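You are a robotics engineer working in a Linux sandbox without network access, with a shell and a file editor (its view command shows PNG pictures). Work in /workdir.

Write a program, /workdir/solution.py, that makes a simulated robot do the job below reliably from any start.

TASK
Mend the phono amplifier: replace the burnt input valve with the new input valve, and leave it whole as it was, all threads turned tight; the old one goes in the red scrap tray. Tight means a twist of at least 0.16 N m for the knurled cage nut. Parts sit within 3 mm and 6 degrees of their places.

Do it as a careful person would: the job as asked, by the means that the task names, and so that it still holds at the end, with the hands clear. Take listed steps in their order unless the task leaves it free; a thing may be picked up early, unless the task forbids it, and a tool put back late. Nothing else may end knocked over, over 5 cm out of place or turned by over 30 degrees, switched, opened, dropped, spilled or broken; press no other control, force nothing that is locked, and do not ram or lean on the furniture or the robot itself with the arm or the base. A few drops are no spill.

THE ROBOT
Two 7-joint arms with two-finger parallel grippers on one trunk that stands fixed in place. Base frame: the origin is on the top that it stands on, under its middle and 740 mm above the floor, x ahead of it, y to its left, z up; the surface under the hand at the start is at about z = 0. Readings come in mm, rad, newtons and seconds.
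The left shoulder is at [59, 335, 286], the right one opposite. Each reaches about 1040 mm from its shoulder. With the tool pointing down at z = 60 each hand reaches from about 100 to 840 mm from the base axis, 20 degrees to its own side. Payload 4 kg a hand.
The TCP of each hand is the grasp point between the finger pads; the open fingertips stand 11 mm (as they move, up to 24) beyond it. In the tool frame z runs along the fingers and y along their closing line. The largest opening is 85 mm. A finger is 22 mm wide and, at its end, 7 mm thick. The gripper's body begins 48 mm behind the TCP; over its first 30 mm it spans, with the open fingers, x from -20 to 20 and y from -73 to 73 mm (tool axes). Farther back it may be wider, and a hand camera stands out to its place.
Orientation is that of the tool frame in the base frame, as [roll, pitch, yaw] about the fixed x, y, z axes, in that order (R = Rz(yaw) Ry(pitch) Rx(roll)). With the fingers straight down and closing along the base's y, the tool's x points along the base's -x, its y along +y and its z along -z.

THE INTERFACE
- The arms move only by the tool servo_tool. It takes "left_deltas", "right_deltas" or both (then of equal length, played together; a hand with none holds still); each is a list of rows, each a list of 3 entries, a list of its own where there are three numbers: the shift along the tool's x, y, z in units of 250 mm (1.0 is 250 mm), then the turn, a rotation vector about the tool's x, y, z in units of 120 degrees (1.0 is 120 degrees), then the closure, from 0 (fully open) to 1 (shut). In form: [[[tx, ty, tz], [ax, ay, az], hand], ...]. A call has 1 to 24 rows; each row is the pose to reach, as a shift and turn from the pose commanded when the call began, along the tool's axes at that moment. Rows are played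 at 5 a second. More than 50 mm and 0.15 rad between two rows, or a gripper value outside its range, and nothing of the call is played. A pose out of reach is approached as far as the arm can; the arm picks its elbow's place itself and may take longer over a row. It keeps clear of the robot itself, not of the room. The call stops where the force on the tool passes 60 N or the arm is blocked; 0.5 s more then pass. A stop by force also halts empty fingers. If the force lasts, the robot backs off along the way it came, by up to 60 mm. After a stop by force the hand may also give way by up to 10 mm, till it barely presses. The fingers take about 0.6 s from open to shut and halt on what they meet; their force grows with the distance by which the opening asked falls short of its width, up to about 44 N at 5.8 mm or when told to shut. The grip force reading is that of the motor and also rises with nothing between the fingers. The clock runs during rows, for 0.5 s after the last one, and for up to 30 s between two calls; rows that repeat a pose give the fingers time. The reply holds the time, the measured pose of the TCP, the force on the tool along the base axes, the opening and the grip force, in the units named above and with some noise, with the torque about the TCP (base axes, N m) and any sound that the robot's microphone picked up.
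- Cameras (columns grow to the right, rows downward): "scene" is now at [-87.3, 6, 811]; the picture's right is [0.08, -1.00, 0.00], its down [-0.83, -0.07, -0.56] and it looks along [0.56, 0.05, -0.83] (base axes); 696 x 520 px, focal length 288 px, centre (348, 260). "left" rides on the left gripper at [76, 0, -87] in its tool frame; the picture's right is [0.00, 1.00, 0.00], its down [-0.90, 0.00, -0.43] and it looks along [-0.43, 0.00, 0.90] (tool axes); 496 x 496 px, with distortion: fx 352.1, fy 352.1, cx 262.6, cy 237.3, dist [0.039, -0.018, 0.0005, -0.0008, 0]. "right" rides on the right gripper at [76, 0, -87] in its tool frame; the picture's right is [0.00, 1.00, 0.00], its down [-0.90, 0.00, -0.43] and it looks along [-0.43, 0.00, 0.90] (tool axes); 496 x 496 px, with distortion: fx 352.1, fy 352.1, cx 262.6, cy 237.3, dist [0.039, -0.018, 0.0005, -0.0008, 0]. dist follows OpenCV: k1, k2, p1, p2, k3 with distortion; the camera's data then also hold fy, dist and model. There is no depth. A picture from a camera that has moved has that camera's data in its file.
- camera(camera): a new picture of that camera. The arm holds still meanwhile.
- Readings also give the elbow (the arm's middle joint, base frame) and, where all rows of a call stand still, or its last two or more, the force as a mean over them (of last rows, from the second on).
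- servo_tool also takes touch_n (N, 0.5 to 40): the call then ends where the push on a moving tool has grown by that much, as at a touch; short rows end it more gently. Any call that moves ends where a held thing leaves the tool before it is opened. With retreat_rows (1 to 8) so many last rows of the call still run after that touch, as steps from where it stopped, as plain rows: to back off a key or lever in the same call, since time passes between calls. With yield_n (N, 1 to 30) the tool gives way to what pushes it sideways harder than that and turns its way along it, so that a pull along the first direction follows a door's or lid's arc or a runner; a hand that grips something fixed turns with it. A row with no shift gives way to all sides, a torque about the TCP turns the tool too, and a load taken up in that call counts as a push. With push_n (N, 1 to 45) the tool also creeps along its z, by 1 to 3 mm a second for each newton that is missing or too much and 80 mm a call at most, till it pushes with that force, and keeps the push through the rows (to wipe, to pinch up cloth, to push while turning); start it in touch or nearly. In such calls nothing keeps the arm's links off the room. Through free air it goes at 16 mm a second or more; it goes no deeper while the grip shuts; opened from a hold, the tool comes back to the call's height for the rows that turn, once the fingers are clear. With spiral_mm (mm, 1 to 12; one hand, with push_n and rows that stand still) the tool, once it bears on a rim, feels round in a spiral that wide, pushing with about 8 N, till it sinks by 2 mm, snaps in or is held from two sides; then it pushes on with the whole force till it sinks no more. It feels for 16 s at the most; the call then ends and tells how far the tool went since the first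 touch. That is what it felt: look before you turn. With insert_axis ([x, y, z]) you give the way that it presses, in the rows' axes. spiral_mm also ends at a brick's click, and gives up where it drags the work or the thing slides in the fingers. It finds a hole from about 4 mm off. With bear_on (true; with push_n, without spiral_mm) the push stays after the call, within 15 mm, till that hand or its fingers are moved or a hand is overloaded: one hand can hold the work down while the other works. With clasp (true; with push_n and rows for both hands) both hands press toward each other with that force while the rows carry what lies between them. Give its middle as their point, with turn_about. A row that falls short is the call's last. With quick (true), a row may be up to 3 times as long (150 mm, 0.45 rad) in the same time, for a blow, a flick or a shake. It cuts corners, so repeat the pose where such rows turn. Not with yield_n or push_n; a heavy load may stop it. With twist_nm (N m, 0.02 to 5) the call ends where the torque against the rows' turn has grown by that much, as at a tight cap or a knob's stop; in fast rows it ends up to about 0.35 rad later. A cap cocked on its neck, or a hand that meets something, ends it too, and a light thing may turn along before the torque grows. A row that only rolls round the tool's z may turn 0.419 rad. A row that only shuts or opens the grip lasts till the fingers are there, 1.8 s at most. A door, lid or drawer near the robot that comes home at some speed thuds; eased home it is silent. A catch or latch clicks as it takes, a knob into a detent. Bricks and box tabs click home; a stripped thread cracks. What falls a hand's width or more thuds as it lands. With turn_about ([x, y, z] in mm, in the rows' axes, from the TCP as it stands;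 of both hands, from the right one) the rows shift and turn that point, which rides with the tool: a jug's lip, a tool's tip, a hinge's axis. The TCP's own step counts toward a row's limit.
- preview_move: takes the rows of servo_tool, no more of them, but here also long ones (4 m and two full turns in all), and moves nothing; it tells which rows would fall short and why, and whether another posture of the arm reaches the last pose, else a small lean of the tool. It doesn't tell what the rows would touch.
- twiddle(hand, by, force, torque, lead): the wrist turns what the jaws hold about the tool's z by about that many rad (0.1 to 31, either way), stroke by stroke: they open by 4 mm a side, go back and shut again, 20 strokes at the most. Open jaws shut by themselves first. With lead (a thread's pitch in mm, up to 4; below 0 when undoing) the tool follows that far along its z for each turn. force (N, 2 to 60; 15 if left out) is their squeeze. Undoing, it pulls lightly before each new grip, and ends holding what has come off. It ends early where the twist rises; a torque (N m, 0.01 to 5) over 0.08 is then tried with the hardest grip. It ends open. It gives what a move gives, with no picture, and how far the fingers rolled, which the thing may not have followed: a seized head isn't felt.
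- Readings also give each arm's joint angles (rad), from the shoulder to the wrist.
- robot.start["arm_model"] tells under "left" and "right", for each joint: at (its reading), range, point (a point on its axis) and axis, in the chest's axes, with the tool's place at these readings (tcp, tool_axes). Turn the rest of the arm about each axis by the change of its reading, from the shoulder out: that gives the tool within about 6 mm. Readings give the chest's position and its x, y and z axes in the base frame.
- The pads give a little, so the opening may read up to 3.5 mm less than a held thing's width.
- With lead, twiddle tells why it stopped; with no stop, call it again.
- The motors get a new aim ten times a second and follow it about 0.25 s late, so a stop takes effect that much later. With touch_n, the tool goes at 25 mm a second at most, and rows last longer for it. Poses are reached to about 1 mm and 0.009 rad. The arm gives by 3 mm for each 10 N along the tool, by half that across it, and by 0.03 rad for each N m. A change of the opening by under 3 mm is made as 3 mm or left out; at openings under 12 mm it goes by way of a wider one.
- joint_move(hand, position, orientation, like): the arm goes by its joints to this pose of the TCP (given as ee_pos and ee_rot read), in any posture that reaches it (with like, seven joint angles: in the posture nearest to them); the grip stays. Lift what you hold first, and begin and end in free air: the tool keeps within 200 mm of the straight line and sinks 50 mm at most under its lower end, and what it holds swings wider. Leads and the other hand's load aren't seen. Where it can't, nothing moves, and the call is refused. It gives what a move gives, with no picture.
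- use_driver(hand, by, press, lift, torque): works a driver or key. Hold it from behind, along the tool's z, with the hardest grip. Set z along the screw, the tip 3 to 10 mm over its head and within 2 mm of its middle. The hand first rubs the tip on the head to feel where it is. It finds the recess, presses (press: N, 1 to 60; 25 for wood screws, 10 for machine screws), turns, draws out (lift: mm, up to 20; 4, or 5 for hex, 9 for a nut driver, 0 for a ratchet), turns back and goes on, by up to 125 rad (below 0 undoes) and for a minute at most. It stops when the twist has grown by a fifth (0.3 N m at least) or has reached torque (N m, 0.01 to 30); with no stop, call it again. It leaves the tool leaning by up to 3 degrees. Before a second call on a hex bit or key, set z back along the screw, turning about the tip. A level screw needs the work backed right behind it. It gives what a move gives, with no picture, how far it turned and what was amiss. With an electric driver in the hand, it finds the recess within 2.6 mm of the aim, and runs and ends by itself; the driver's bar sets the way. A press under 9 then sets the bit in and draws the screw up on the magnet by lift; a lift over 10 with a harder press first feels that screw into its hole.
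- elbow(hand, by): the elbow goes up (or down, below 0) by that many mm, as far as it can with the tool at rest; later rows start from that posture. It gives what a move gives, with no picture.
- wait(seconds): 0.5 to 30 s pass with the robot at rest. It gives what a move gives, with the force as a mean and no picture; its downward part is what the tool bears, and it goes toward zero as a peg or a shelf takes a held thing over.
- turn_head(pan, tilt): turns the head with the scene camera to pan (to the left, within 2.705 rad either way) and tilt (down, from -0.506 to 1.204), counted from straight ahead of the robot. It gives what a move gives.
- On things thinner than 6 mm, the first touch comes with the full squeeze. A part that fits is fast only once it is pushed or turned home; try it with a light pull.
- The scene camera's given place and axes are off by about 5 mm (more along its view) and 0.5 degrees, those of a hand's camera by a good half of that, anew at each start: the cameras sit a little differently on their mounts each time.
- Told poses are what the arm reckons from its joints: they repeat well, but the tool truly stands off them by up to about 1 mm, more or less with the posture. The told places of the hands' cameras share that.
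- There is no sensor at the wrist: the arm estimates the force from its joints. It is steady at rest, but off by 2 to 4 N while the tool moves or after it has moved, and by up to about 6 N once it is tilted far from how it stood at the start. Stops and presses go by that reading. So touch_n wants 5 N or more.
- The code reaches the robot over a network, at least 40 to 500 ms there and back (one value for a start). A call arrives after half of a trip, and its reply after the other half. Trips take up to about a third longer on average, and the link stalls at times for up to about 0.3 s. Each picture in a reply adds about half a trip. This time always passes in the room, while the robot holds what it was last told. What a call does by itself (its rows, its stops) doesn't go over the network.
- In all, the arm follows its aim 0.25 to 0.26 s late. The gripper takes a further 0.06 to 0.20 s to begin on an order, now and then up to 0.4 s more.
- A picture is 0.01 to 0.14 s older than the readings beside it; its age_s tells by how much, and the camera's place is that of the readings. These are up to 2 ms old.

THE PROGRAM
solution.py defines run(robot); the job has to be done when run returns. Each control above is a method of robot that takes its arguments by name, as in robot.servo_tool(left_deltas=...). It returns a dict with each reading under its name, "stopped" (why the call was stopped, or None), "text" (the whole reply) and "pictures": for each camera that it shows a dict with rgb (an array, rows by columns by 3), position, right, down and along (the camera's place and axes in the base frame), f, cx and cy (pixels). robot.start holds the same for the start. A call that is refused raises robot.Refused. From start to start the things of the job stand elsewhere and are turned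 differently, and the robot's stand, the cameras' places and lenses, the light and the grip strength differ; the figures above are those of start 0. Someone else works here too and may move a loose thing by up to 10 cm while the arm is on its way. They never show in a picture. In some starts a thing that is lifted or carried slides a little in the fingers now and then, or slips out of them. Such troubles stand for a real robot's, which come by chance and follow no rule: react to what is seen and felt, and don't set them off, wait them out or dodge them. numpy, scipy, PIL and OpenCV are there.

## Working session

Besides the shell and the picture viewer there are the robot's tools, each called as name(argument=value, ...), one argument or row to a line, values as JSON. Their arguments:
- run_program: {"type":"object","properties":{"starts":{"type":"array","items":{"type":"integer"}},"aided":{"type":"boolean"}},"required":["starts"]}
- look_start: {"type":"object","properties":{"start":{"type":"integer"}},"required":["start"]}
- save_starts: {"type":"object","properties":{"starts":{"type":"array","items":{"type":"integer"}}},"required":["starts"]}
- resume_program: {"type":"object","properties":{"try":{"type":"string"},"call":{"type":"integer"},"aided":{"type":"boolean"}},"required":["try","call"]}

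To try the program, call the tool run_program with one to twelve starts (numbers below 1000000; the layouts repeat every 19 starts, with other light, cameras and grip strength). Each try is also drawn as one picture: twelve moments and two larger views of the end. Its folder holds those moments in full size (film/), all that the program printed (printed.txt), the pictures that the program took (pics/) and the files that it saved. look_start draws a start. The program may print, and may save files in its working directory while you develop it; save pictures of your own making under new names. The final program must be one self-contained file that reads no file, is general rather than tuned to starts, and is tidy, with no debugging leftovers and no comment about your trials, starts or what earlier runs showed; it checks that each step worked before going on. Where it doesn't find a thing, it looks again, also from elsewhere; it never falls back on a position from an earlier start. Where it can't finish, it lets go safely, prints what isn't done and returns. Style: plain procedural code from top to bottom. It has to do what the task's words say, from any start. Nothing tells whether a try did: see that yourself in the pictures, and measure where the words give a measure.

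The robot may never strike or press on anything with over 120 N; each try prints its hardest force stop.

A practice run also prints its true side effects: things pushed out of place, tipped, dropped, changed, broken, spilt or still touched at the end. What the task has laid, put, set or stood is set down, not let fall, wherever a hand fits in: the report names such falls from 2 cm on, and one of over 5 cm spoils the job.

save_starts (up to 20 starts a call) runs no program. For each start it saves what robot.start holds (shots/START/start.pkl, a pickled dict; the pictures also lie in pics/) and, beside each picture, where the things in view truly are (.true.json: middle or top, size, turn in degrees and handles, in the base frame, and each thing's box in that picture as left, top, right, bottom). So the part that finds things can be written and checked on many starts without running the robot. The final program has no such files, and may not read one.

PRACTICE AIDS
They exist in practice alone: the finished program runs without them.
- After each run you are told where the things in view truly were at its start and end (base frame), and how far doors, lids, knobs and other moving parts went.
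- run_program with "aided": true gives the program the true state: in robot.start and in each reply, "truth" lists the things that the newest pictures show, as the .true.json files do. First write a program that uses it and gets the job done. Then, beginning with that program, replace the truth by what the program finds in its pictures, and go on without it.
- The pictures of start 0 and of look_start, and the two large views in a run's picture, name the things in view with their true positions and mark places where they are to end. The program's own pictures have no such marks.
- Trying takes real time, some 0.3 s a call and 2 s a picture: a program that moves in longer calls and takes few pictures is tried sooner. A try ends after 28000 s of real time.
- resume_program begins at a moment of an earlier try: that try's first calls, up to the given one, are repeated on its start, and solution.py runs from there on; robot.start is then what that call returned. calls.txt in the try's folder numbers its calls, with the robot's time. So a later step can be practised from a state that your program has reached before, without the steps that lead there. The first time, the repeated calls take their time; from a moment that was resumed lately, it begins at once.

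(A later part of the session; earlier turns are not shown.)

View /tmp/m0.png

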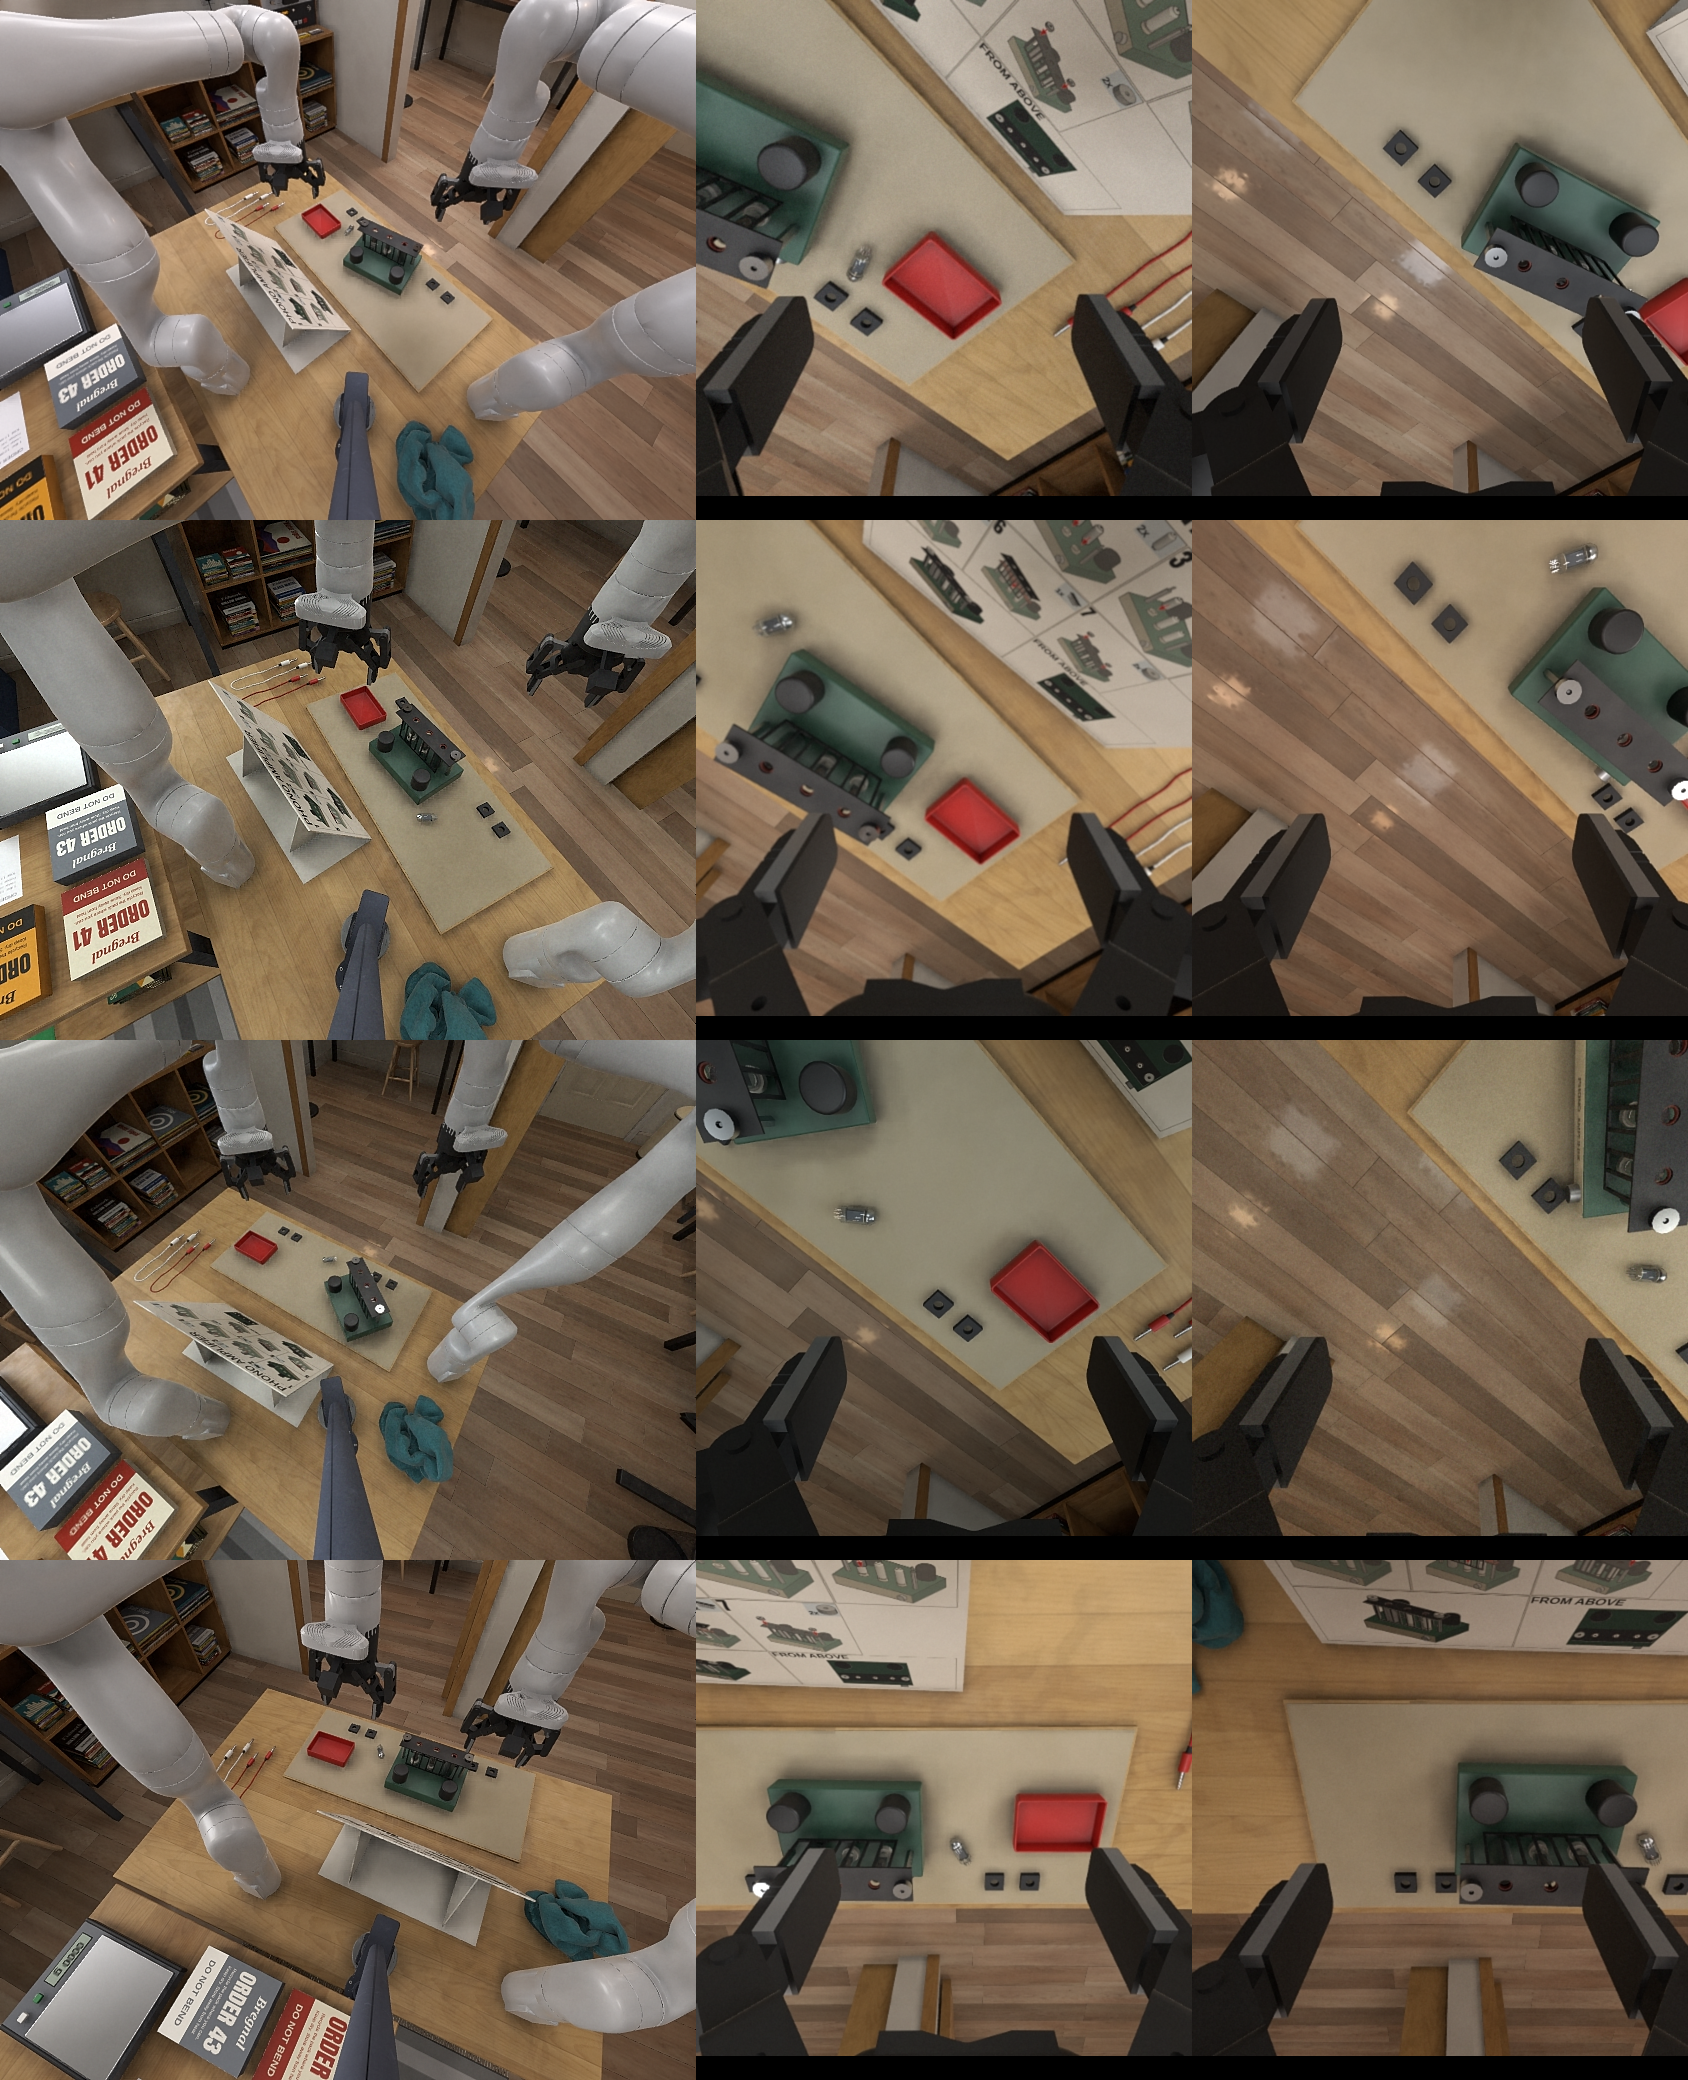

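```bash
cd /workdir; cat > summ.py <<'E'
import json,pickle,glob
for s in range(19):
    d=pickle.load(open(f'shots/{s}/start.pkl','rb'))
    seen=[];out={}
    for c in ['scene','left','right']:
        for t in json.load(open(f'shots/{s}/pics/000_{c}.true.json'))['things']:
            if 'size' not in t: print('   ??',t); continue
            k=(t['name'],tuple(t.get('centre',t.get('top'))))
            if k in seen: continue
            seen.append(k)
            out[t['name']]=(tuple(int(x) for x in k[1][:2]),t['yaw'])
    g=lambda n:out.pop(n,None)
    print(s,'ch',g('phono amplifier chassis'),'new',g('new input valve'),'tray',g('red scrap tray'),'leaf',g('phono amplifier leaflet'),'board',g('beige work board'),[k for k in out if 'valve' not in k and 'nut' not in k and 'tray' not in k], 'L',[int(x) for x in d['left_ee_pos']],'R',[int(x) for x in d['right_ee_pos']])
E
python3 summ.py
python3 -c "
from PIL import Image
W=Image.new('RGB',(696*3,520*3))
for i,s in enumerate([4,5,6,8,9,10,12,14,17]):
    W.paste(Image.open(f'shots/{s}/pics/000_scene.png'),(696*(i%3),520*(i//3)))
W.save(f'/tmp/m.png')
"
```

```text
0 ch ((448, -60), 63.0) new ((574, 61), 63.0) tray ((606, 166), 44.0) leaf ((296, 240), 44.0) board ((429, -25), 44.0) ['synth lead plug'] L [423, 178, 327] R [325, -188, 381]
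1 ch ((460, -13), 52.0) new ((305, -73), -163.0) tray ((599, 173), 44.0) leaf ((273, 266), 51.0) board ((422, -18), 44.0) [] L [344, 151, 391] R [410, -207, 385]
2 ch ((301, -133), 8.0) new ((501, -75), 173.0) tray ((611, 173), 46.0) leaf ((200, 203), 48.0) board ((440, -23), 46.0) [] L [456, 58, 372] R [373, -334, 372]
3 ch ((526, 36), 89.0) new ((570, 198), -60.0) tray ((515, 346), 90.0) leaf ((219, -6), 88.0) board ((530, 86), 90.0) [] L [319, 197, 410] R [370, -69, 351]
4 ch ((458, -110), 165.0) new ((544, 15), 42.0) tray ((220, 158), 134.0) leaf ((185, -208), 130.0) board ((413, -17), 134.0) [] L [369, 72, 345] R [331, -176, 423]
5 ch ((305, -158), 37.0) new ((428, 42), 120.0) tray ((590, 164), 44.0) leaf None board ((414, -28), 44.0) [] L [543, -7, 332] R [499, -335, 332]
6 ch ((451, -45), 45.0) new ((660, 135), 64.0) tray ((600, 191), 45.0) leaf ((228, 215), 45.0) board ((428, -5), 45.0) [] L [358, 112, 404] R [351, -134, 419]
7 ch ((356, -115), 2.0) new ((502, 4), -23.0) tray ((595, 156), 44.0) leaf ((306, 270), 43.0) board ((417, -35), 44.0) [] L [365, 90, 372] R [499, -442, 324]
8 ch ((294, -135), 69.0) new ((656, 142), 137.0) tray ((602, 186), 46.0) leaf ((236, 219), 48.0) board ((433, -12), 46.0) [] L [454, 67, 379] R [312, -210, 406]
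9 ch ((565, 0), 73.0) new ((597, 329), 88.0) tray ((499, 319), 92.0) leaf ((203, -10), 90.0) board ((521, 60), 92.0) [] L [416, 194, 328] R [350, -138, 398]
10 ch ((424, -26), 156.0) new ((356, 216), 156.0) tray ((164, 179), 136.0) leaf ((225, -250), 135.0) board ((363, 10), 136.0) [] L [337, 166, 397] R [349, -140, 424]
   ?? {'name': 'band t-shirt', 'centre': [252.0, -407.0, 39.0], 'corners': [[172.0, -395.0, 46.0], [227.0, -495.0, 70.0], [369.0, -403.0, 2.0], [280.0, -300.0, 2.0]], 'top_z': 127.0, 'own_corners': [[189.0, -433.0, 1.0], [239.0, -386.0, 1.0], [351.0, -423.0, 1.0], [272.0, -448.0, 1.0]], 'lies_open': 0.15, 'neck': [270.0, -427.0, 73.0], 'box': [529, 328, 646, 413]}
   ?? {'name': 'band t-shirt', 'centre': [252.0, -407.0, 39.0], 'corners': [[172.0, -395.0, 46.0], [227.0, -495.0, 70.0], [369.0, -403.0, 2.0], [280.0, -300.0, 2.0]], 'top_z': 127.0, 'own_corners': [[189.0, -433.0, 1.0], [239.0, -386.0, 1.0], [351.0, -423.0, 1.0], [272.0, -448.0, 1.0]], 'lies_open': 0.15, 'neck': [270.0, -427.0, 73.0]}
   ?? {'name': 'band t-shirt', 'centre': [252.0, -407.0, 39.0], 'corners': [[172.0, -395.0, 46.0], [227.0, -495.0, 70.0], [369.0, -403.0, 2.0], [280.0, -300.0, 2.0]], 'top_z': 127.0, 'own_corners': [[189.0, -433.0, 1.0], [239.0, -386.0, 1.0], [351.0, -423.0, 1.0], [272.0, -448.0, 1.0]], 'lies_open': 0.15, 'neck': [270.0, -427.0, 73.0], 'box': [-2, -27, 84, 73]}
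11 ch ((510, 11), 103.0) new ((673, 278), 125.0) tray ((502, 294), 90.0) leaf ((197, 5), 90.0) board ((515, 33), 90.0) [] L [339, 160, 411] R [440, -133, 339]
   ?? {'name': 'band t-shirt', 'centre': [537.0, -534.0, 39.0], 'corners': [[472.0, -581.0, 46.0], [581.0, -614.0, 70.0], [617.0, -448.0, 2.0], [481.0, -438.0, 2.0]], 'top_z': 127.0, 'own_corners': [[511.0, -597.0, 1.0], [513.0, -528.0, 1.0], [618.0, -475.0, 1.0], [580.0, -549.0, 1.0]], 'lies_open': 0.15, 'neck': [564.0, -535.0, 73.0], 'box': [504, 197, 591, 248]}
   ?? {'name': 'band t-shirt', 'centre': [537.0, -534.0, 39.0], 'corners': [[472.0, -581.0, 46.0], [581.0, -614.0, 70.0], [617.0, -448.0, 2.0], [481.0, -438.0, 2.0]], 'top_z': 127.0, 'own_corners': [[511.0, -597.0, 1.0], [513.0, -528.0, 1.0], [618.0, -475.0, 1.0], [580.0, -549.0, 1.0]], 'lies_open': 0.15, 'neck': [564.0, -535.0, 73.0]}
   ?? {'name': 'band t-shirt', 'centre': [537.0, -534.0, 39.0], 'corners': [[472.0, -581.0, 46.0], [581.0, -614.0, 70.0], [617.0, -448.0, 2.0], [481.0, -438.0, 2.0]], 'top_z': 127.0, 'own_corners': [[511.0, -597.0, 1.0], [513.0, -528.0, 1.0], [618.0, -475.0, 1.0], [580.0, -549.0, 1.0]], 'lies_open': 0.15, 'neck': [564.0, -535.0, 73.0], 'box': [-1, 127, 137, 279]}
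12 ch ((459, -60), 168.0) new ((431, 134), 160.0) tray ((208, 166), 133.0) leaf ((221, -249), 135.0) board ((396, -14), 133.0) [] L [425, 173, 325] R [474, -265, 324]
13 ch ((381, -66), 112.0) new ((236, 103), -4.0) tray ((166, 180), 135.0) leaf ((183, -216), 137.0) board ((361, 7), 135.0) [] L [358, 116, 423] R [316, -204, 415]
14 ch ((343, -121), 8.0) new ((604, -96), 128.0) tray ((601, 177), 45.0) leaf ((293, 271), 39.0) board ((427, -17), 45.0) [] L [456, 51, 413] R [415, -351, 406]
15 ch ((395, -80), 12.0) new ((657, -44), 159.0) tray ((594, 179), 46.0) leaf ((285, 278), 41.0) board ((425, -20), 46.0) [] L [359, 110, 409] R [498, -335, 244]
16 ch ((455, -86), 39.0) new ((686, 17), -149.0) tray ((607, 176), 46.0) leaf ((268, 248), 53.0) board ((438, -21), 46.0) [] L [431, 157, 344] R [329, -181, 421]
17 ch ((461, -64), 55.0) new ((629, 89), 89.0) tray ((596, 172), 47.0) leaf ((229, 243), 42.0) board ((429, -27), 47.0) [] L [366, 85, 363] R [499, -334, 364]
18 ch ((287, -113), 65.0) new ((477, 14), -59.0) tray ((610, 174), 44.0) leaf ((214, 204), 35.0) board ((434, -18), 44.0) [] L [362, 101, 365] R [450, -304, 318]
```

View /tmp/m.png

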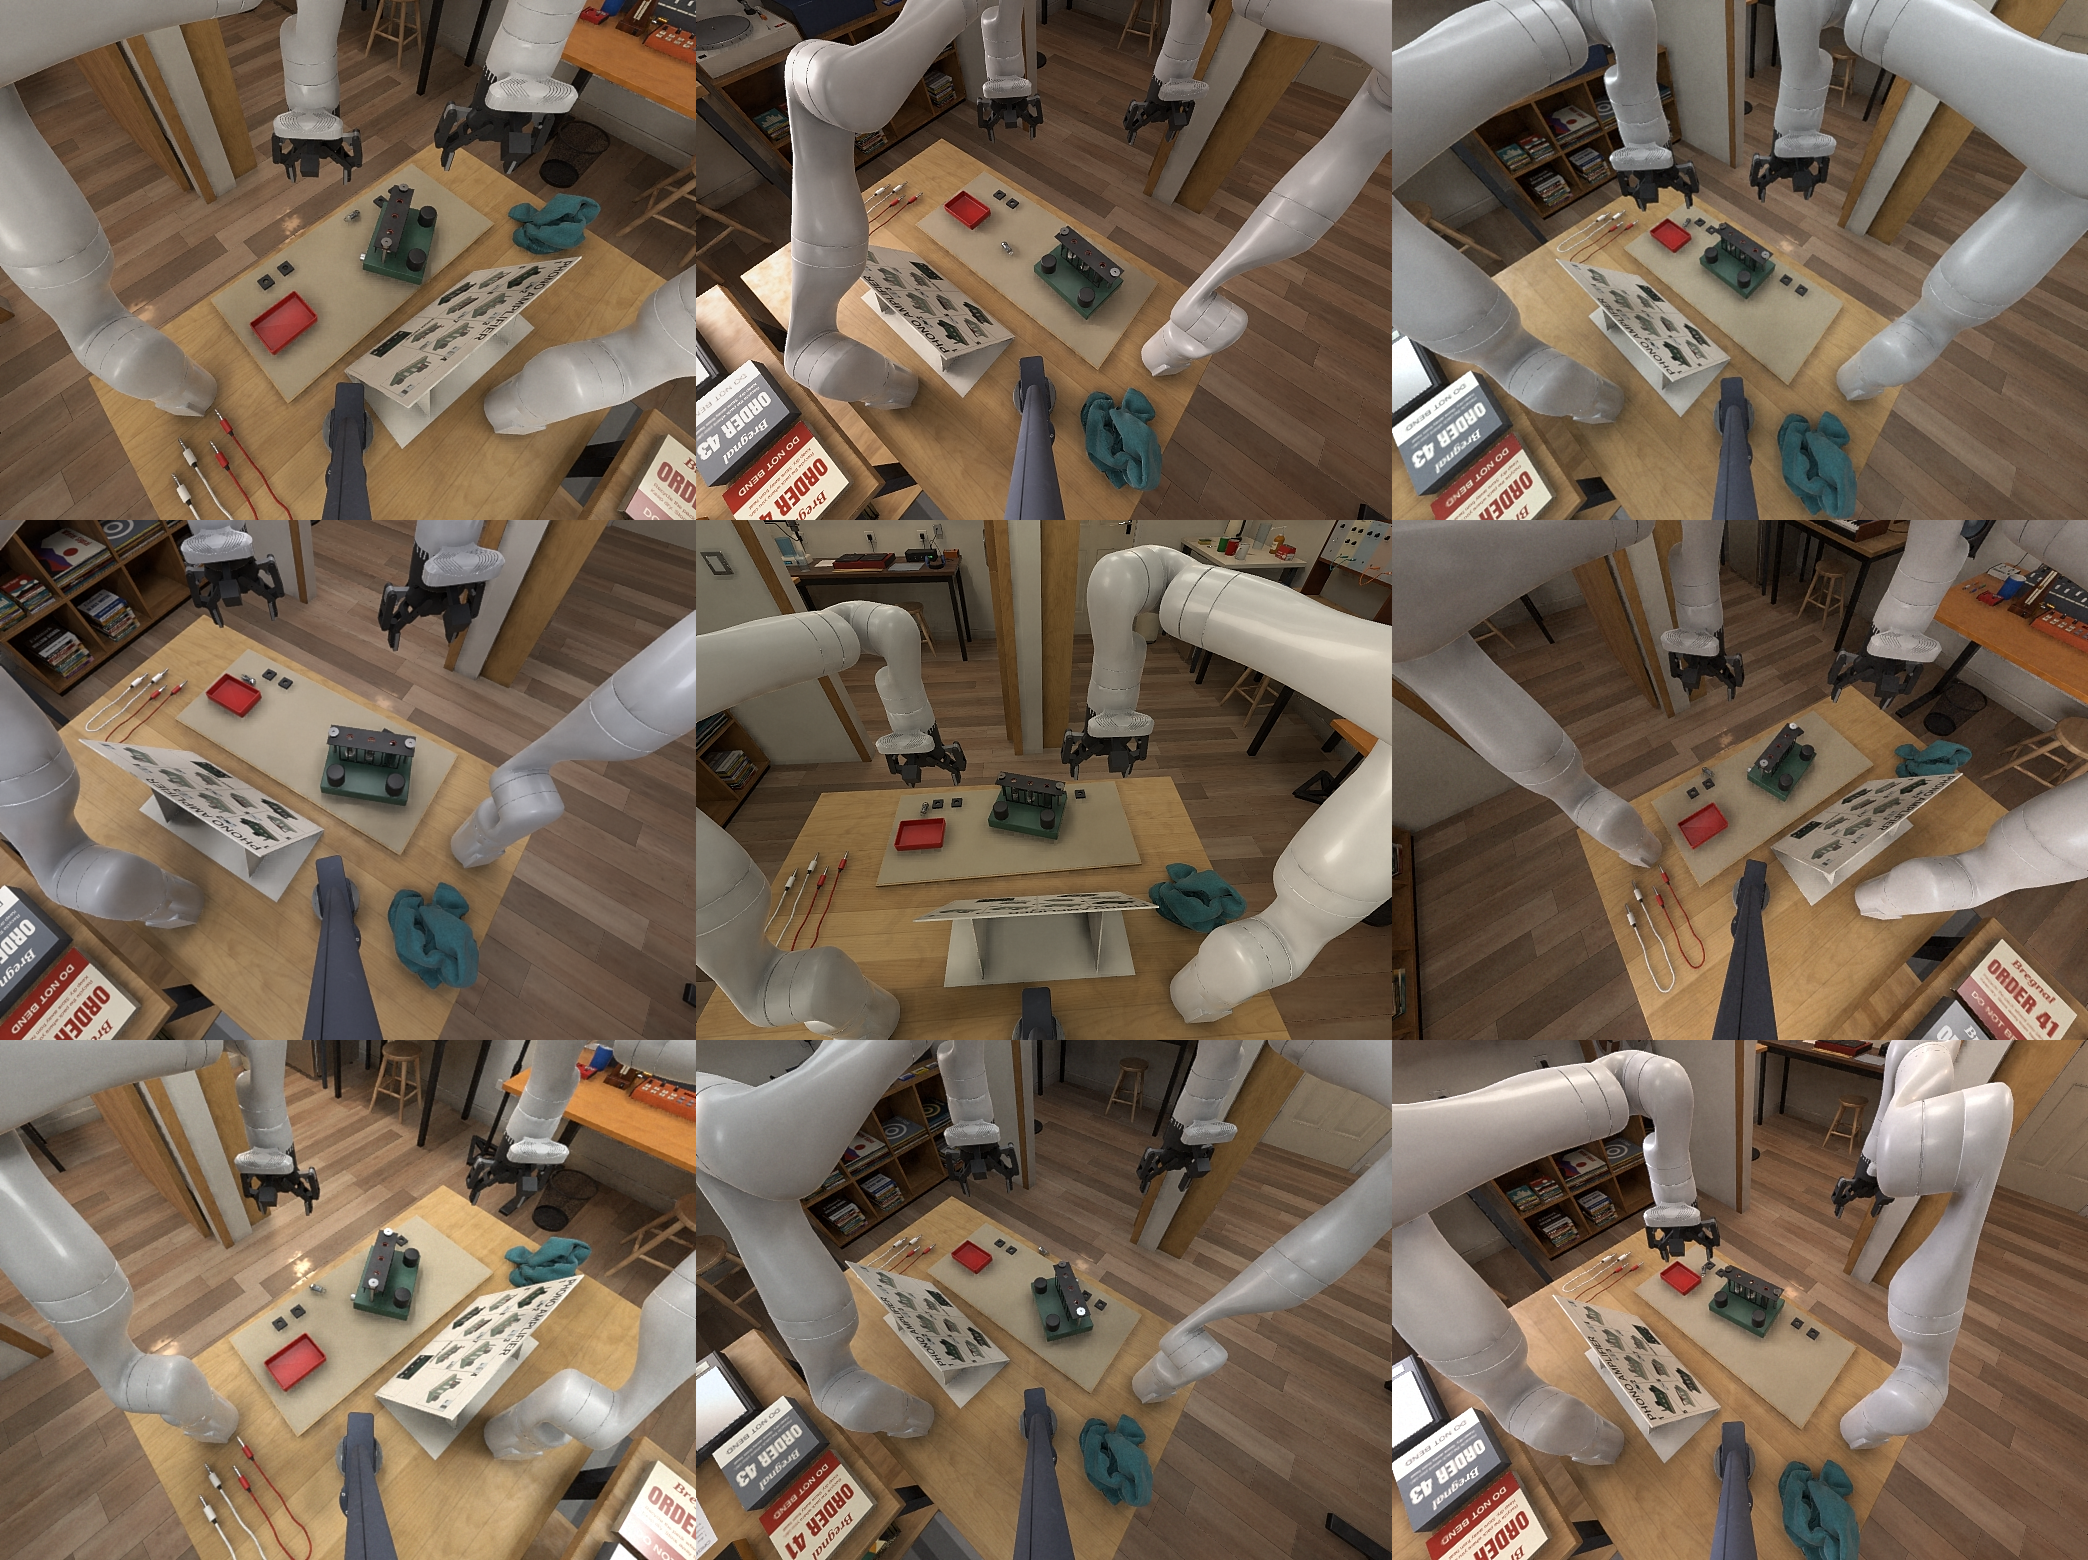

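```bash
mkdir -p /workdir/dev; cd /workdir/dev; cat > lib0.py <<'E'
import numpy as np, cv2, pickle, time
from scipy.spatial.transform import Rotation as Rot
S={}
def init(robot):
    S['robot']=robot; S['r']=robot.start
    S['g']={h:float(np.clip(1-robot.start[h+'_width']/85.3,0,1)) for h in ('left','right')}
    for h in ('left','right'):
        if robot.start[h+'_gripper_force']>5: S['g'][h]=1.0
def pose(h):
    r=S['r']; return np.array(r[h+'_ee_pos'],float), Rot.from_euler('xyz',r[h+'_ee_rot']).as_matrix()
def down(yaw):
    c,s=np.cos(yaw),np.sin(yaw)
    return np.array([[c,-s,0],[s,c,0],[0,0,1]])@np.diag([-1.,1,-1])
def show(h,tag=''):
    r=S['r']
    print(tag,'t',r['clock'],h,r[h+'_ee_pos'],r[h+'_ee_rot'],'F',r[h+'_force'],'T',r[h+'_wrist_torque'],'w',r[h+'_width'],'gf',r[h+'_gripper_force'],'q',r[h+'_joint angles'],'STOP',r['stopped'])
    ex=[l for l in r['text'].split('\n') if not l.startswith(('left_','right_','clock','chest','head pan'))]
    if ex: print('      ',ex)
def servo(h,rows,**k):
    S['r']=S['robot'].servo_tool(**{h+'_deltas':rows},**k); S['g'][h]=rows[-1][2]; return S['r']
def move(h,p=None,R=None,g=None,step=45,astep=0.14,hold=0,**k):
    p0,R0=pose(h)
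    p=p0 if p is None else np.array(p,float); R=R0 if R is None else R
    g=S['g'][h] if g is None else g
    while True:
        p0,R0=pose(h)
        d=R0.T@(p-p0); w=Rot.from_matrix(R0.T@R).as_rotvec()
        n=max(1,int(np.ceil(max(np.linalg.norm(d)/step,np.linalg.norm(w)/astep))))
        m=min(n,24-hold)
        rows=[[(d*(i+1)/n/250).tolist(),(w*(i+1)/n/np.radians(120)).tolist(),g] for i in range(m)]
        if m==n: rows+= [rows[-1]]*hold
        r=servo(h,rows,**k)
        if m==n or r['stopped']: return r
        if np.linalg.norm(pose(h)[0]-p0)<1 and Rot.from_matrix(R0.T@pose(h)[1]).magnitude()<0.02: return r
def grip(h,w,n=1):
    g=float(np.clip(1-w/85.3,0,1))
    return servo(h,[[[0,0,0],[0,0,0],g]]*n)
CAMP=np.array([76.,0,-87]); CAMR=np.array([[0,1,0],[-0.9026,0,-0.4305],[-0.4305,0,0.9026]]).T
def look_pose(target,along,dist,dn):
    a=np.array(along,float);a/=np.linalg.norm(a)
    d=np.array(dn,float);d-=a*(d@a);d/=np.linalg.norm(d)
    Rc=np.stack([np.cross(d,a),d,a],1)
    R=Rc@CAMR.T
    return np.array(target)-a*dist-R@CAMP,R
def pic(c,name=None):
    r=S['robot'].camera(camera=c); S['r']={**S['r'],**r}
    P=r['pictures'][c]
    if name: pickle.dump({'pic':P,'r':{k:v for k,v in r.items() if k!='pictures'}},open(name+'.pkl','wb'))
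    return P
def truth(name,r=None):
    r=r or S['r']
    return [t for t in r.get('truth',[]) if t['name']==name]
E
cat > e1.py <<'E'
def run(robot):
    init(robot)
    print(robot.start.get('truth'))
    move('right',[300,-380,381])
    h='left'
    n=np.array([np.sin(np.radians(44)),-np.cos(np.radians(44)),0]); u=np.array([-n[1],n[0],0])
    c=np.array([296,240,140.])+n*30
    al=-n*np.cos(0.6)+np.array([0,0,-np.sin(0.6)])
    p,R=look_pose(c,al,340,[0,0,-1]); print(p)
    r=robot.joint_move(hand=h,position=[520,50,400],orientation=Rot.from_matrix(down(np.radians(134))).as_euler('xyz').tolist()); S['r']=r; show(h)
    move(h,p,R); show(h); pic(h)
    for du in (-130,0,130):
        for dz in (60,-50):
            p,R=look_pose(c+u*du+[0,0,dz]-n*dz*0.3,-n*np.cos(0.6)+np.array([0,0,-np.sin(0.6)]),190 if dz>0 else 240,[0,0,-1]); print(p)
            if p[2]<175: p[2]=175
            move(h,p,R); show(h); pic(h)
E
cat lib0.py e1.py > ../solution.py
```

```text
(no output)
```

run_program(
  starts=[0],
  aided=true,
)

```text
start 0: the program ran to its end; ended at 26 s after 16 calls; force stops 0; side effects: none; picture: runs/002_start0/film.png
truly, at the start (base frame, mm): phono amplifier chassis middle [448.0, -60.0, 74.0], turned 63.0 degrees; valve retainer bar middle [468.0, -70.0, 119.0], turned 63.0 degrees; valve cage middle [468.0, -70.0, 93.0], turned 63.0 degrees; output valve middle [468.0, -70.0, 87.0], turned 63.0 degrees; output valve middle [491.0, -26.0, 87.0], turned 63.0 degrees; new input valve middle [574.0, 61.0, 21.0], turned 63.0 degrees; valve shield middle [445.0, -115.0, 85.0], turned 63.0 degrees; knurled cage nut middle [427.0, -148.0, 134.0], turned 63.0 degrees; knurled cage nut middle [508.0, 8.0, 134.0], turned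 63.0 degrees; red scrap tray top [606.0, 166.0, 15.0], turned 44.0 degrees; phono amplifier leaflet middle [296.0, 240.0, 133.0], turned 44.0 degrees; scrap tray middle [606.0, 166.0, 25.0], turned 44.0 degrees; beige work board middle [429.0, -25.0, 10.0], turned 44.0 degrees; synth lead plug middle [678.0, 349.0, 7.0], turned 45.0 degrees
truly, at the end (base frame, mm): phono amplifier chassis middle [448.0, -60.0, 74.0], turned 63.0 degrees; valve retainer bar middle [468.0, -70.0, 119.0], turned 63.0 degrees; valve cage middle [468.0, -70.0, 93.0], turned 63.0 degrees; output valve middle [468.0, -70.0, 87.0], turned 63.0 degrees; output valve middle [491.0, -26.0, 87.0], turned 63.0 degrees; new input valve middle [574.0, 61.0, 21.0], turned 63.0 degrees; valve shield middle [445.0, -115.0, 85.0], turned 63.0 degrees; knurled cage nut middle [427.0, -148.0, 134.0], turned 63.0 degrees; knurled cage nut middle [508.0, 8.0, 134.0], turned 63.0 degrees; burnt input valve middle [445.0, -115.0, 81.0], turned 63.0 degrees; red scrap tray top [606.0, 166.0, 15.0], turned 44.0 degrees; beige work board middle [429.0, -25.0, 10.0], turned 44.0 degrees; scrap tray middle [606.0, 166.0, 25.0], turned 44.0 degrees; phono amplifier leaflet middle [296.0, 240.0, 133.0], turned 44.0 degrees
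 0.0 q [0.117, 0.927, -0.819, 0.597, 0.073, 2.049, 0.812] STOP None
       ['left hand out of reach, approached as far as the arm can: row 1 (row 1: joint 6 at its end (1 is at the shoulder); short by 6.0 mm and 0.052 rad)', "left joints allow a turn about the tool's z of: [2.269, -4.014]"]
[319.78030128  28.232427   136.99665845]
 t 17.2 left [490.4, 57.0, 348.0] [2.564, -0.262, -1.515] F [0.3, -2.6, 0.4] T [0.55, -0.08, -0.3] w 85.3 gf 0.1 q [0.112, 0.939, -0.831, 0.604, 0.065, 2.053, 0.845] STOP None
       ['left hand out of reach, approached as far as the arm can: row 1 (row 1: joint 6 at its end (1 is at the shoulder); short by 11.0 mm and 0.087 rad)', "left joints allow a turn about the tool's z of: [2.269, -4.014]"]
[361.70443444 171.96106639 218.76453478]
 t 19.2 left [489.0, 59.7, 346.4] [2.557, -0.285, -1.531] F [0.7, -2.0, -0.5] T [0.47, 0.18, -0.29] w 85.3 gf 0.1 q [0.087, 0.949, -0.887, 0.62, 0.089, 2.047, 0.853] STOP None
       ['left hand out of reach, approached as far as the arm can: row 1 (row 1: joint 6 at its end (1 is at the shoulder); short by 11.0 mm and 0.105 rad)', "left joints allow a turn about the tool's z of: [2.269, -4.014]"]
[413.29447533 118.53801516 136.99665845]
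 t 21.2 left [488.1, 60.4, 345.2] [2.548, -0.304, -1.547] F [1.1, -2.9, -1.3] T [0.44, 0.11, -0.34] w 85.3 gf 0.1 q [0.082, 0.956, -0.895, 0.623, 0.084, 2.049, 0.873] STOP None
       ['left hand out of reach, approached as far as the arm can: row 1 (row 1: joint 6 at its end (1 is at the shoulder); short by 10.0 mm and 0.105 rad)', "left joints allow a turn about the tool's z of: [2.269, -4.014]"]
[455.21860848 262.26665455 218.76453478]
 t 23.1 left [487.3, 62.6, 344.0] [2.539, -0.313, -1.553] F [0.8, -3.1, -0.5] T [0.47, 0.06, -0.38] w 85.3 gf 0.0 q [0.073, 0.96, -0.899, 0.628, 0.08, 2.049, 0.885] STOP None
       ['left hand out of reach, approached as far as the arm can: row 1 (row 1: joint 6 at its end (1 is at the shoulder); short by 14.0 mm and 0.122 rad)', "left joints allow a turn about the tool's z of: [2.269, -4.014]"]
[506.80864937 208.84360332 136.99665845]
 t 25.0 left [487.5, 63.8, 342.9] [2.54, -0.321, -1.56] F [1.2, -3.2, -0.8] T [0.36, 0.17, -0.38] w 85.3 gf 0.1 q [0.068, 0.962, -0.902, 0.634, 0.08, 2.047, 0.897] STOP None
       ['left hand out of reach, approached as far as the arm can: row 1 (row 1: joint 6 at its end (1 is at the shoulder); short by 13.0 mm and 0.122 rad)', "left joints allow a turn about the tool's z of: [2.269, -4.014]"]
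```

```bash
cd /workdir/runs/002_start0; ls -R . | head -60; cat calls.txt | cut -c1-250; sed -n 2,12p printed.txt | cut -c1-400; python3 -c "
from PIL import Image
import glob
fs=sorted(glob.glob('pics/*left.png'))
print(fs)
W=Image.new('RGB',(1984,992))
W.paste(Image.open(fs[1]).resize((992,992),Image.BICUBIC),(0,0));W.paste(Image.open(fs[-1]).resize((992,992),Image.BICUBIC),(992,0));W.save('/tmp/m.png')"
```

```text
.:
calls.txt
film
film.png
pics
printed.txt
solution.py

./film:
00_0s.png
01_0s.png
02_10s.png
03_10s.png
04_10s.png
05_15s.png
06_15s.png
07_21s.png
08_21s.png
09_21s.png
10_26s.png
11_26s.png

./pics:
000_left.json
000_left.png
000_right.json
000_right.png
000_scene.json
000_scene.png
005_left.json
005_left.png
008_left.json
008_left.png
010_left.json
010_left.png
012_left.json
012_left.png
015_left.json
015_left.png
017_left.json
017_left.png
019_left.json
019_left.png
1 2.1 s servo_tool
2 9.8 s joint_move
3 13.1 s servo_tool
4 13.5 s camera
5 15.2 s servo_tool
6 15.7 s camera
7 17.2 s servo_tool
8 17.8 s camera
9 19.2 s servo_tool
10 19.6 s camera
11 21.2 s servo_tool
12 21.6 s camera
13 23.1 s servo_tool
14 23.6 s camera
15 25.0 s servo_tool
16 25.5 s camera
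[460.20722911  69.95843652 243.46090579]
 t 9.8 left [519.6, 50.3, 399.4] [3.142, 0.0, -0.806] F [-0.8, 0.5, 1.3] T [0.03, -0.02, 0.05] w 85.3 gf 0.0 q [0.609, 0.583, 0.162, 0.759, -0.091, 1.805, 0.311] STOP None
 t 13.1 left [502.2, 56.7, 356.1] [2.625, -0.199, -1.438] F [-0.3, -1.5, 1.1] T [0.41, -0.15, -0.14] w 85.3 gf 0.1 q [0.197, 0.866, -0.501, 0.576, -0.113, 2.047, 0.86] STOP None
       ['left hand out of reach, approached as far as the arm can: row 7 (row 7: joint 6 at its end (1 is at the shoulder); short by 3.0 mm and 0.087 rad)', "left joints allow a turn about the tool's z of: [2.269, -4.014]"]
[268.19026039  81.65547823 218.76453478]
 t 15.2 left [493.8, 58.0, 351.0] [2.583, -0.235, -1.484] F [0.1, -2.1, 0.9] T [0.48, 0.06, -0.24] w 85.3 gf 0.0 q [0.117, 0.927, -0.819, 0.597, 0.073, 2.049, 0.812] STOP None
       ['left hand out of reach, approached as far as the arm can: row 1 (row 1: joint 6 at its end (1 is at the shoulder); short by 6.0 mm and 0.052 rad)', "left joints allow a turn about the tool's z of: [2.269, -4.014]"]
[319.78030128  28.232427   136.99665845]
 t 17.2 left [490.4, 57.0, 348.0] [2.564, -0.262, -1.515] F [0.3, -2.6, 0.4] T [0.55, -0.08, -0.3] w 85.3 gf 0.1 q [0.112, 0.939, -0.831, 0.604, 0.065, 2.053, 0.845] STOP None
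       ['left hand out of reach, approached as far as the arm can: row 1 (row 1: joint 6 at its end (1 is at the shoulder); short by 11.0 mm and 0.087 rad)', "left joints allow a turn about the tool's z of: [2.269, -4.014]"]
[361.70443444 171.96106639 218.76453478]
['pics/000_left.png', 'pics/005_left.png', 'pics/008_left.png', 'pics/010_left.png', 'pics/012_left.png', 'pics/015_left.png', 'pics/017_left.png', 'pics/019_left.png']
```

View /tmp/m.png

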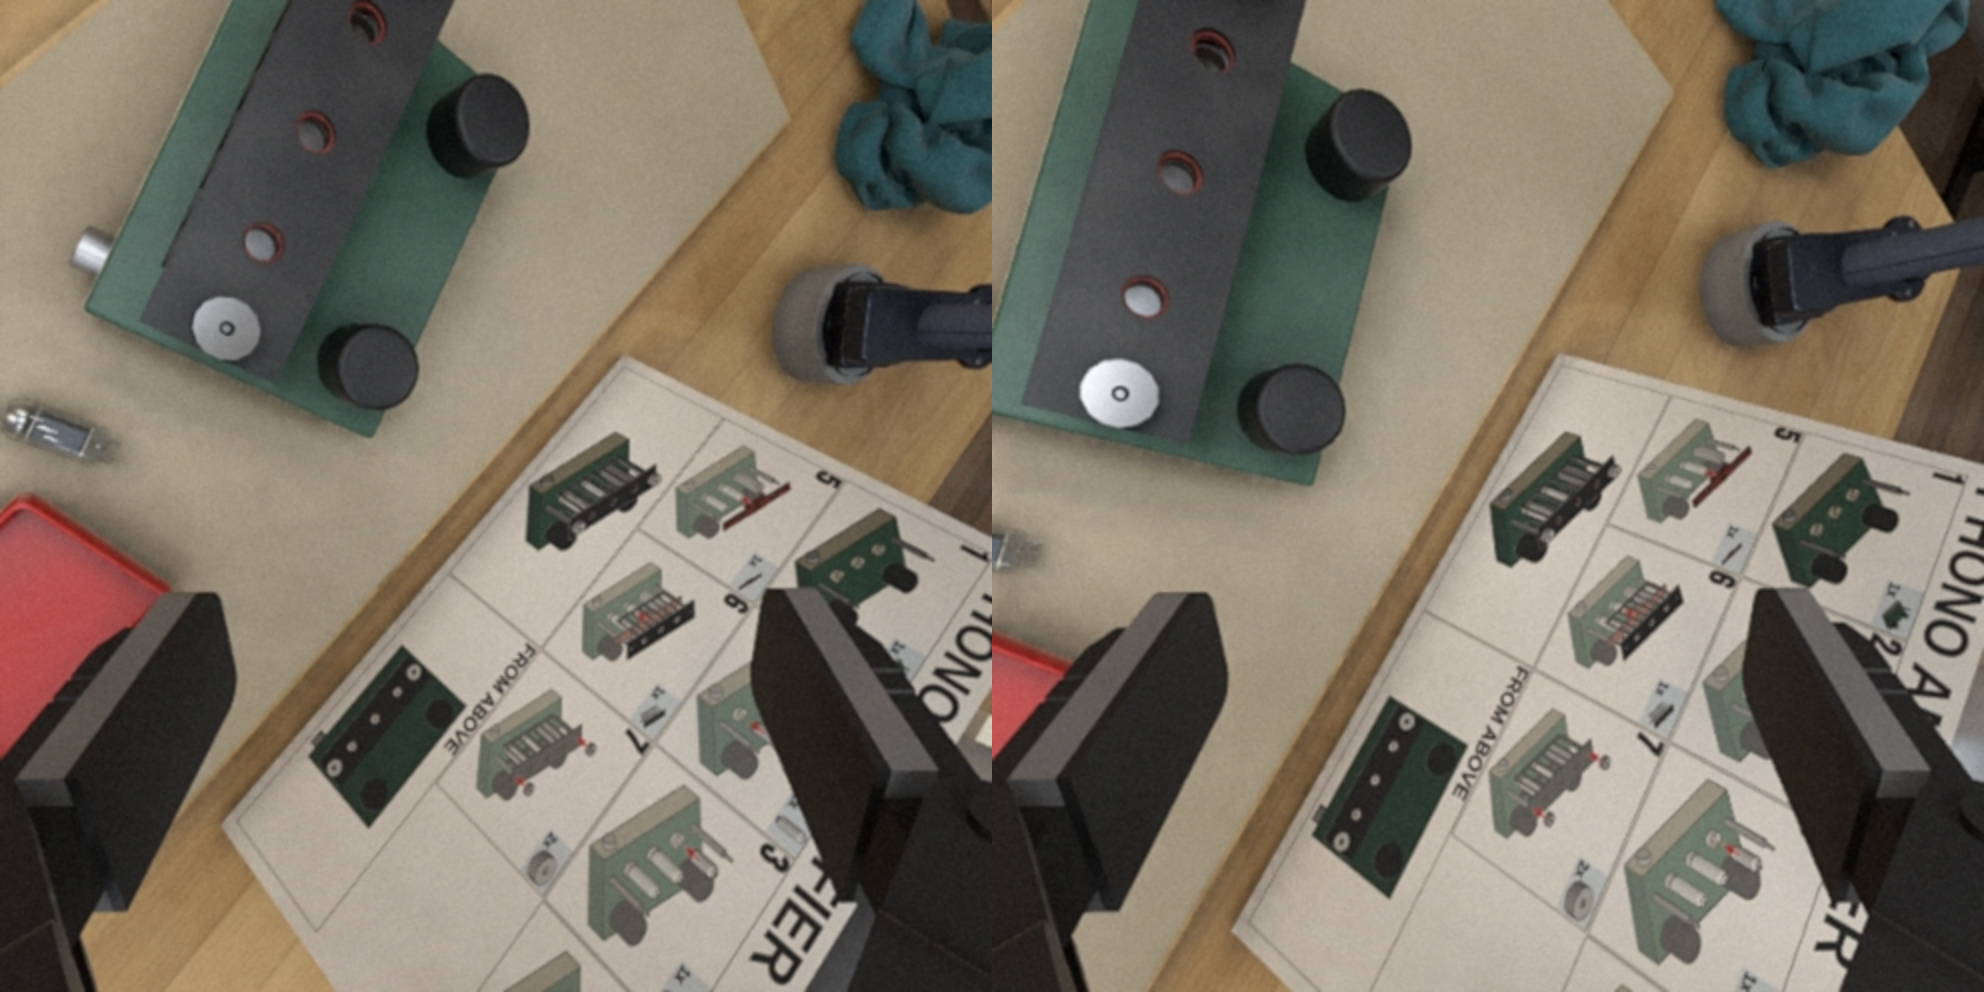

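```bash
cd /workdir/dev; cat > e1.py <<'E'
def jm(h,p,R,**k):
    S['r']=S['robot'].joint_move(hand=h,position=[float(x) for x in p],orientation=Rot.from_matrix(R).as_euler('xyz').tolist(),**k); return S['r']
def run(robot):
    init(robot)
    move('left',[450,520,450])
    h='right'
    n=np.array([np.sin(np.radians(44)),-np.cos(np.radians(44)),0]); u=np.array([-n[1],n[0],0])
    c=np.array([296,240,140.])+n*30
    al=-n*np.cos(0.7)+np.array([0,0,-np.sin(0.7)])
    # picture upside down: camera below the fingers
    p,R=look_pose(c,al,330,[0,0,1]); print(p)
    try:
        jm(h,p,R); show(h); pic(h)
        for du in (-130,0,130):
            for dz in (60,-30):
                p,R=look_pose(c+u*du+[0,0,dz]-n*dz*0.3,al,230,[0,0,1]); print(p)
                move(h,p,R); show(h); pic(h)
    except robot.Refused as e: print(e)
    move(h,pose(h)[0]+[0,0,100])
    A=np.array([468,-70,100.])
    for yaw,el in ((0,1.0),(63,1.0),(-27,0.8),(110,0.9),(153,1.1),(-70,1.1)):
        d=np.array([np.cos(np.radians(yaw)),np.sin(np.radians(yaw)),0])
        p,R=look_pose(A,d*np.cos(el)+np.array([0,0,-np.sin(el)]),220,[0,0,1]); print(p)
        try:
            jm(h,p,R); show(h); pic(h)
        except robot.Refused as e: print(e)
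E
cat lib0.py e1.py > ../solution.py
```

```text
(no output)
```

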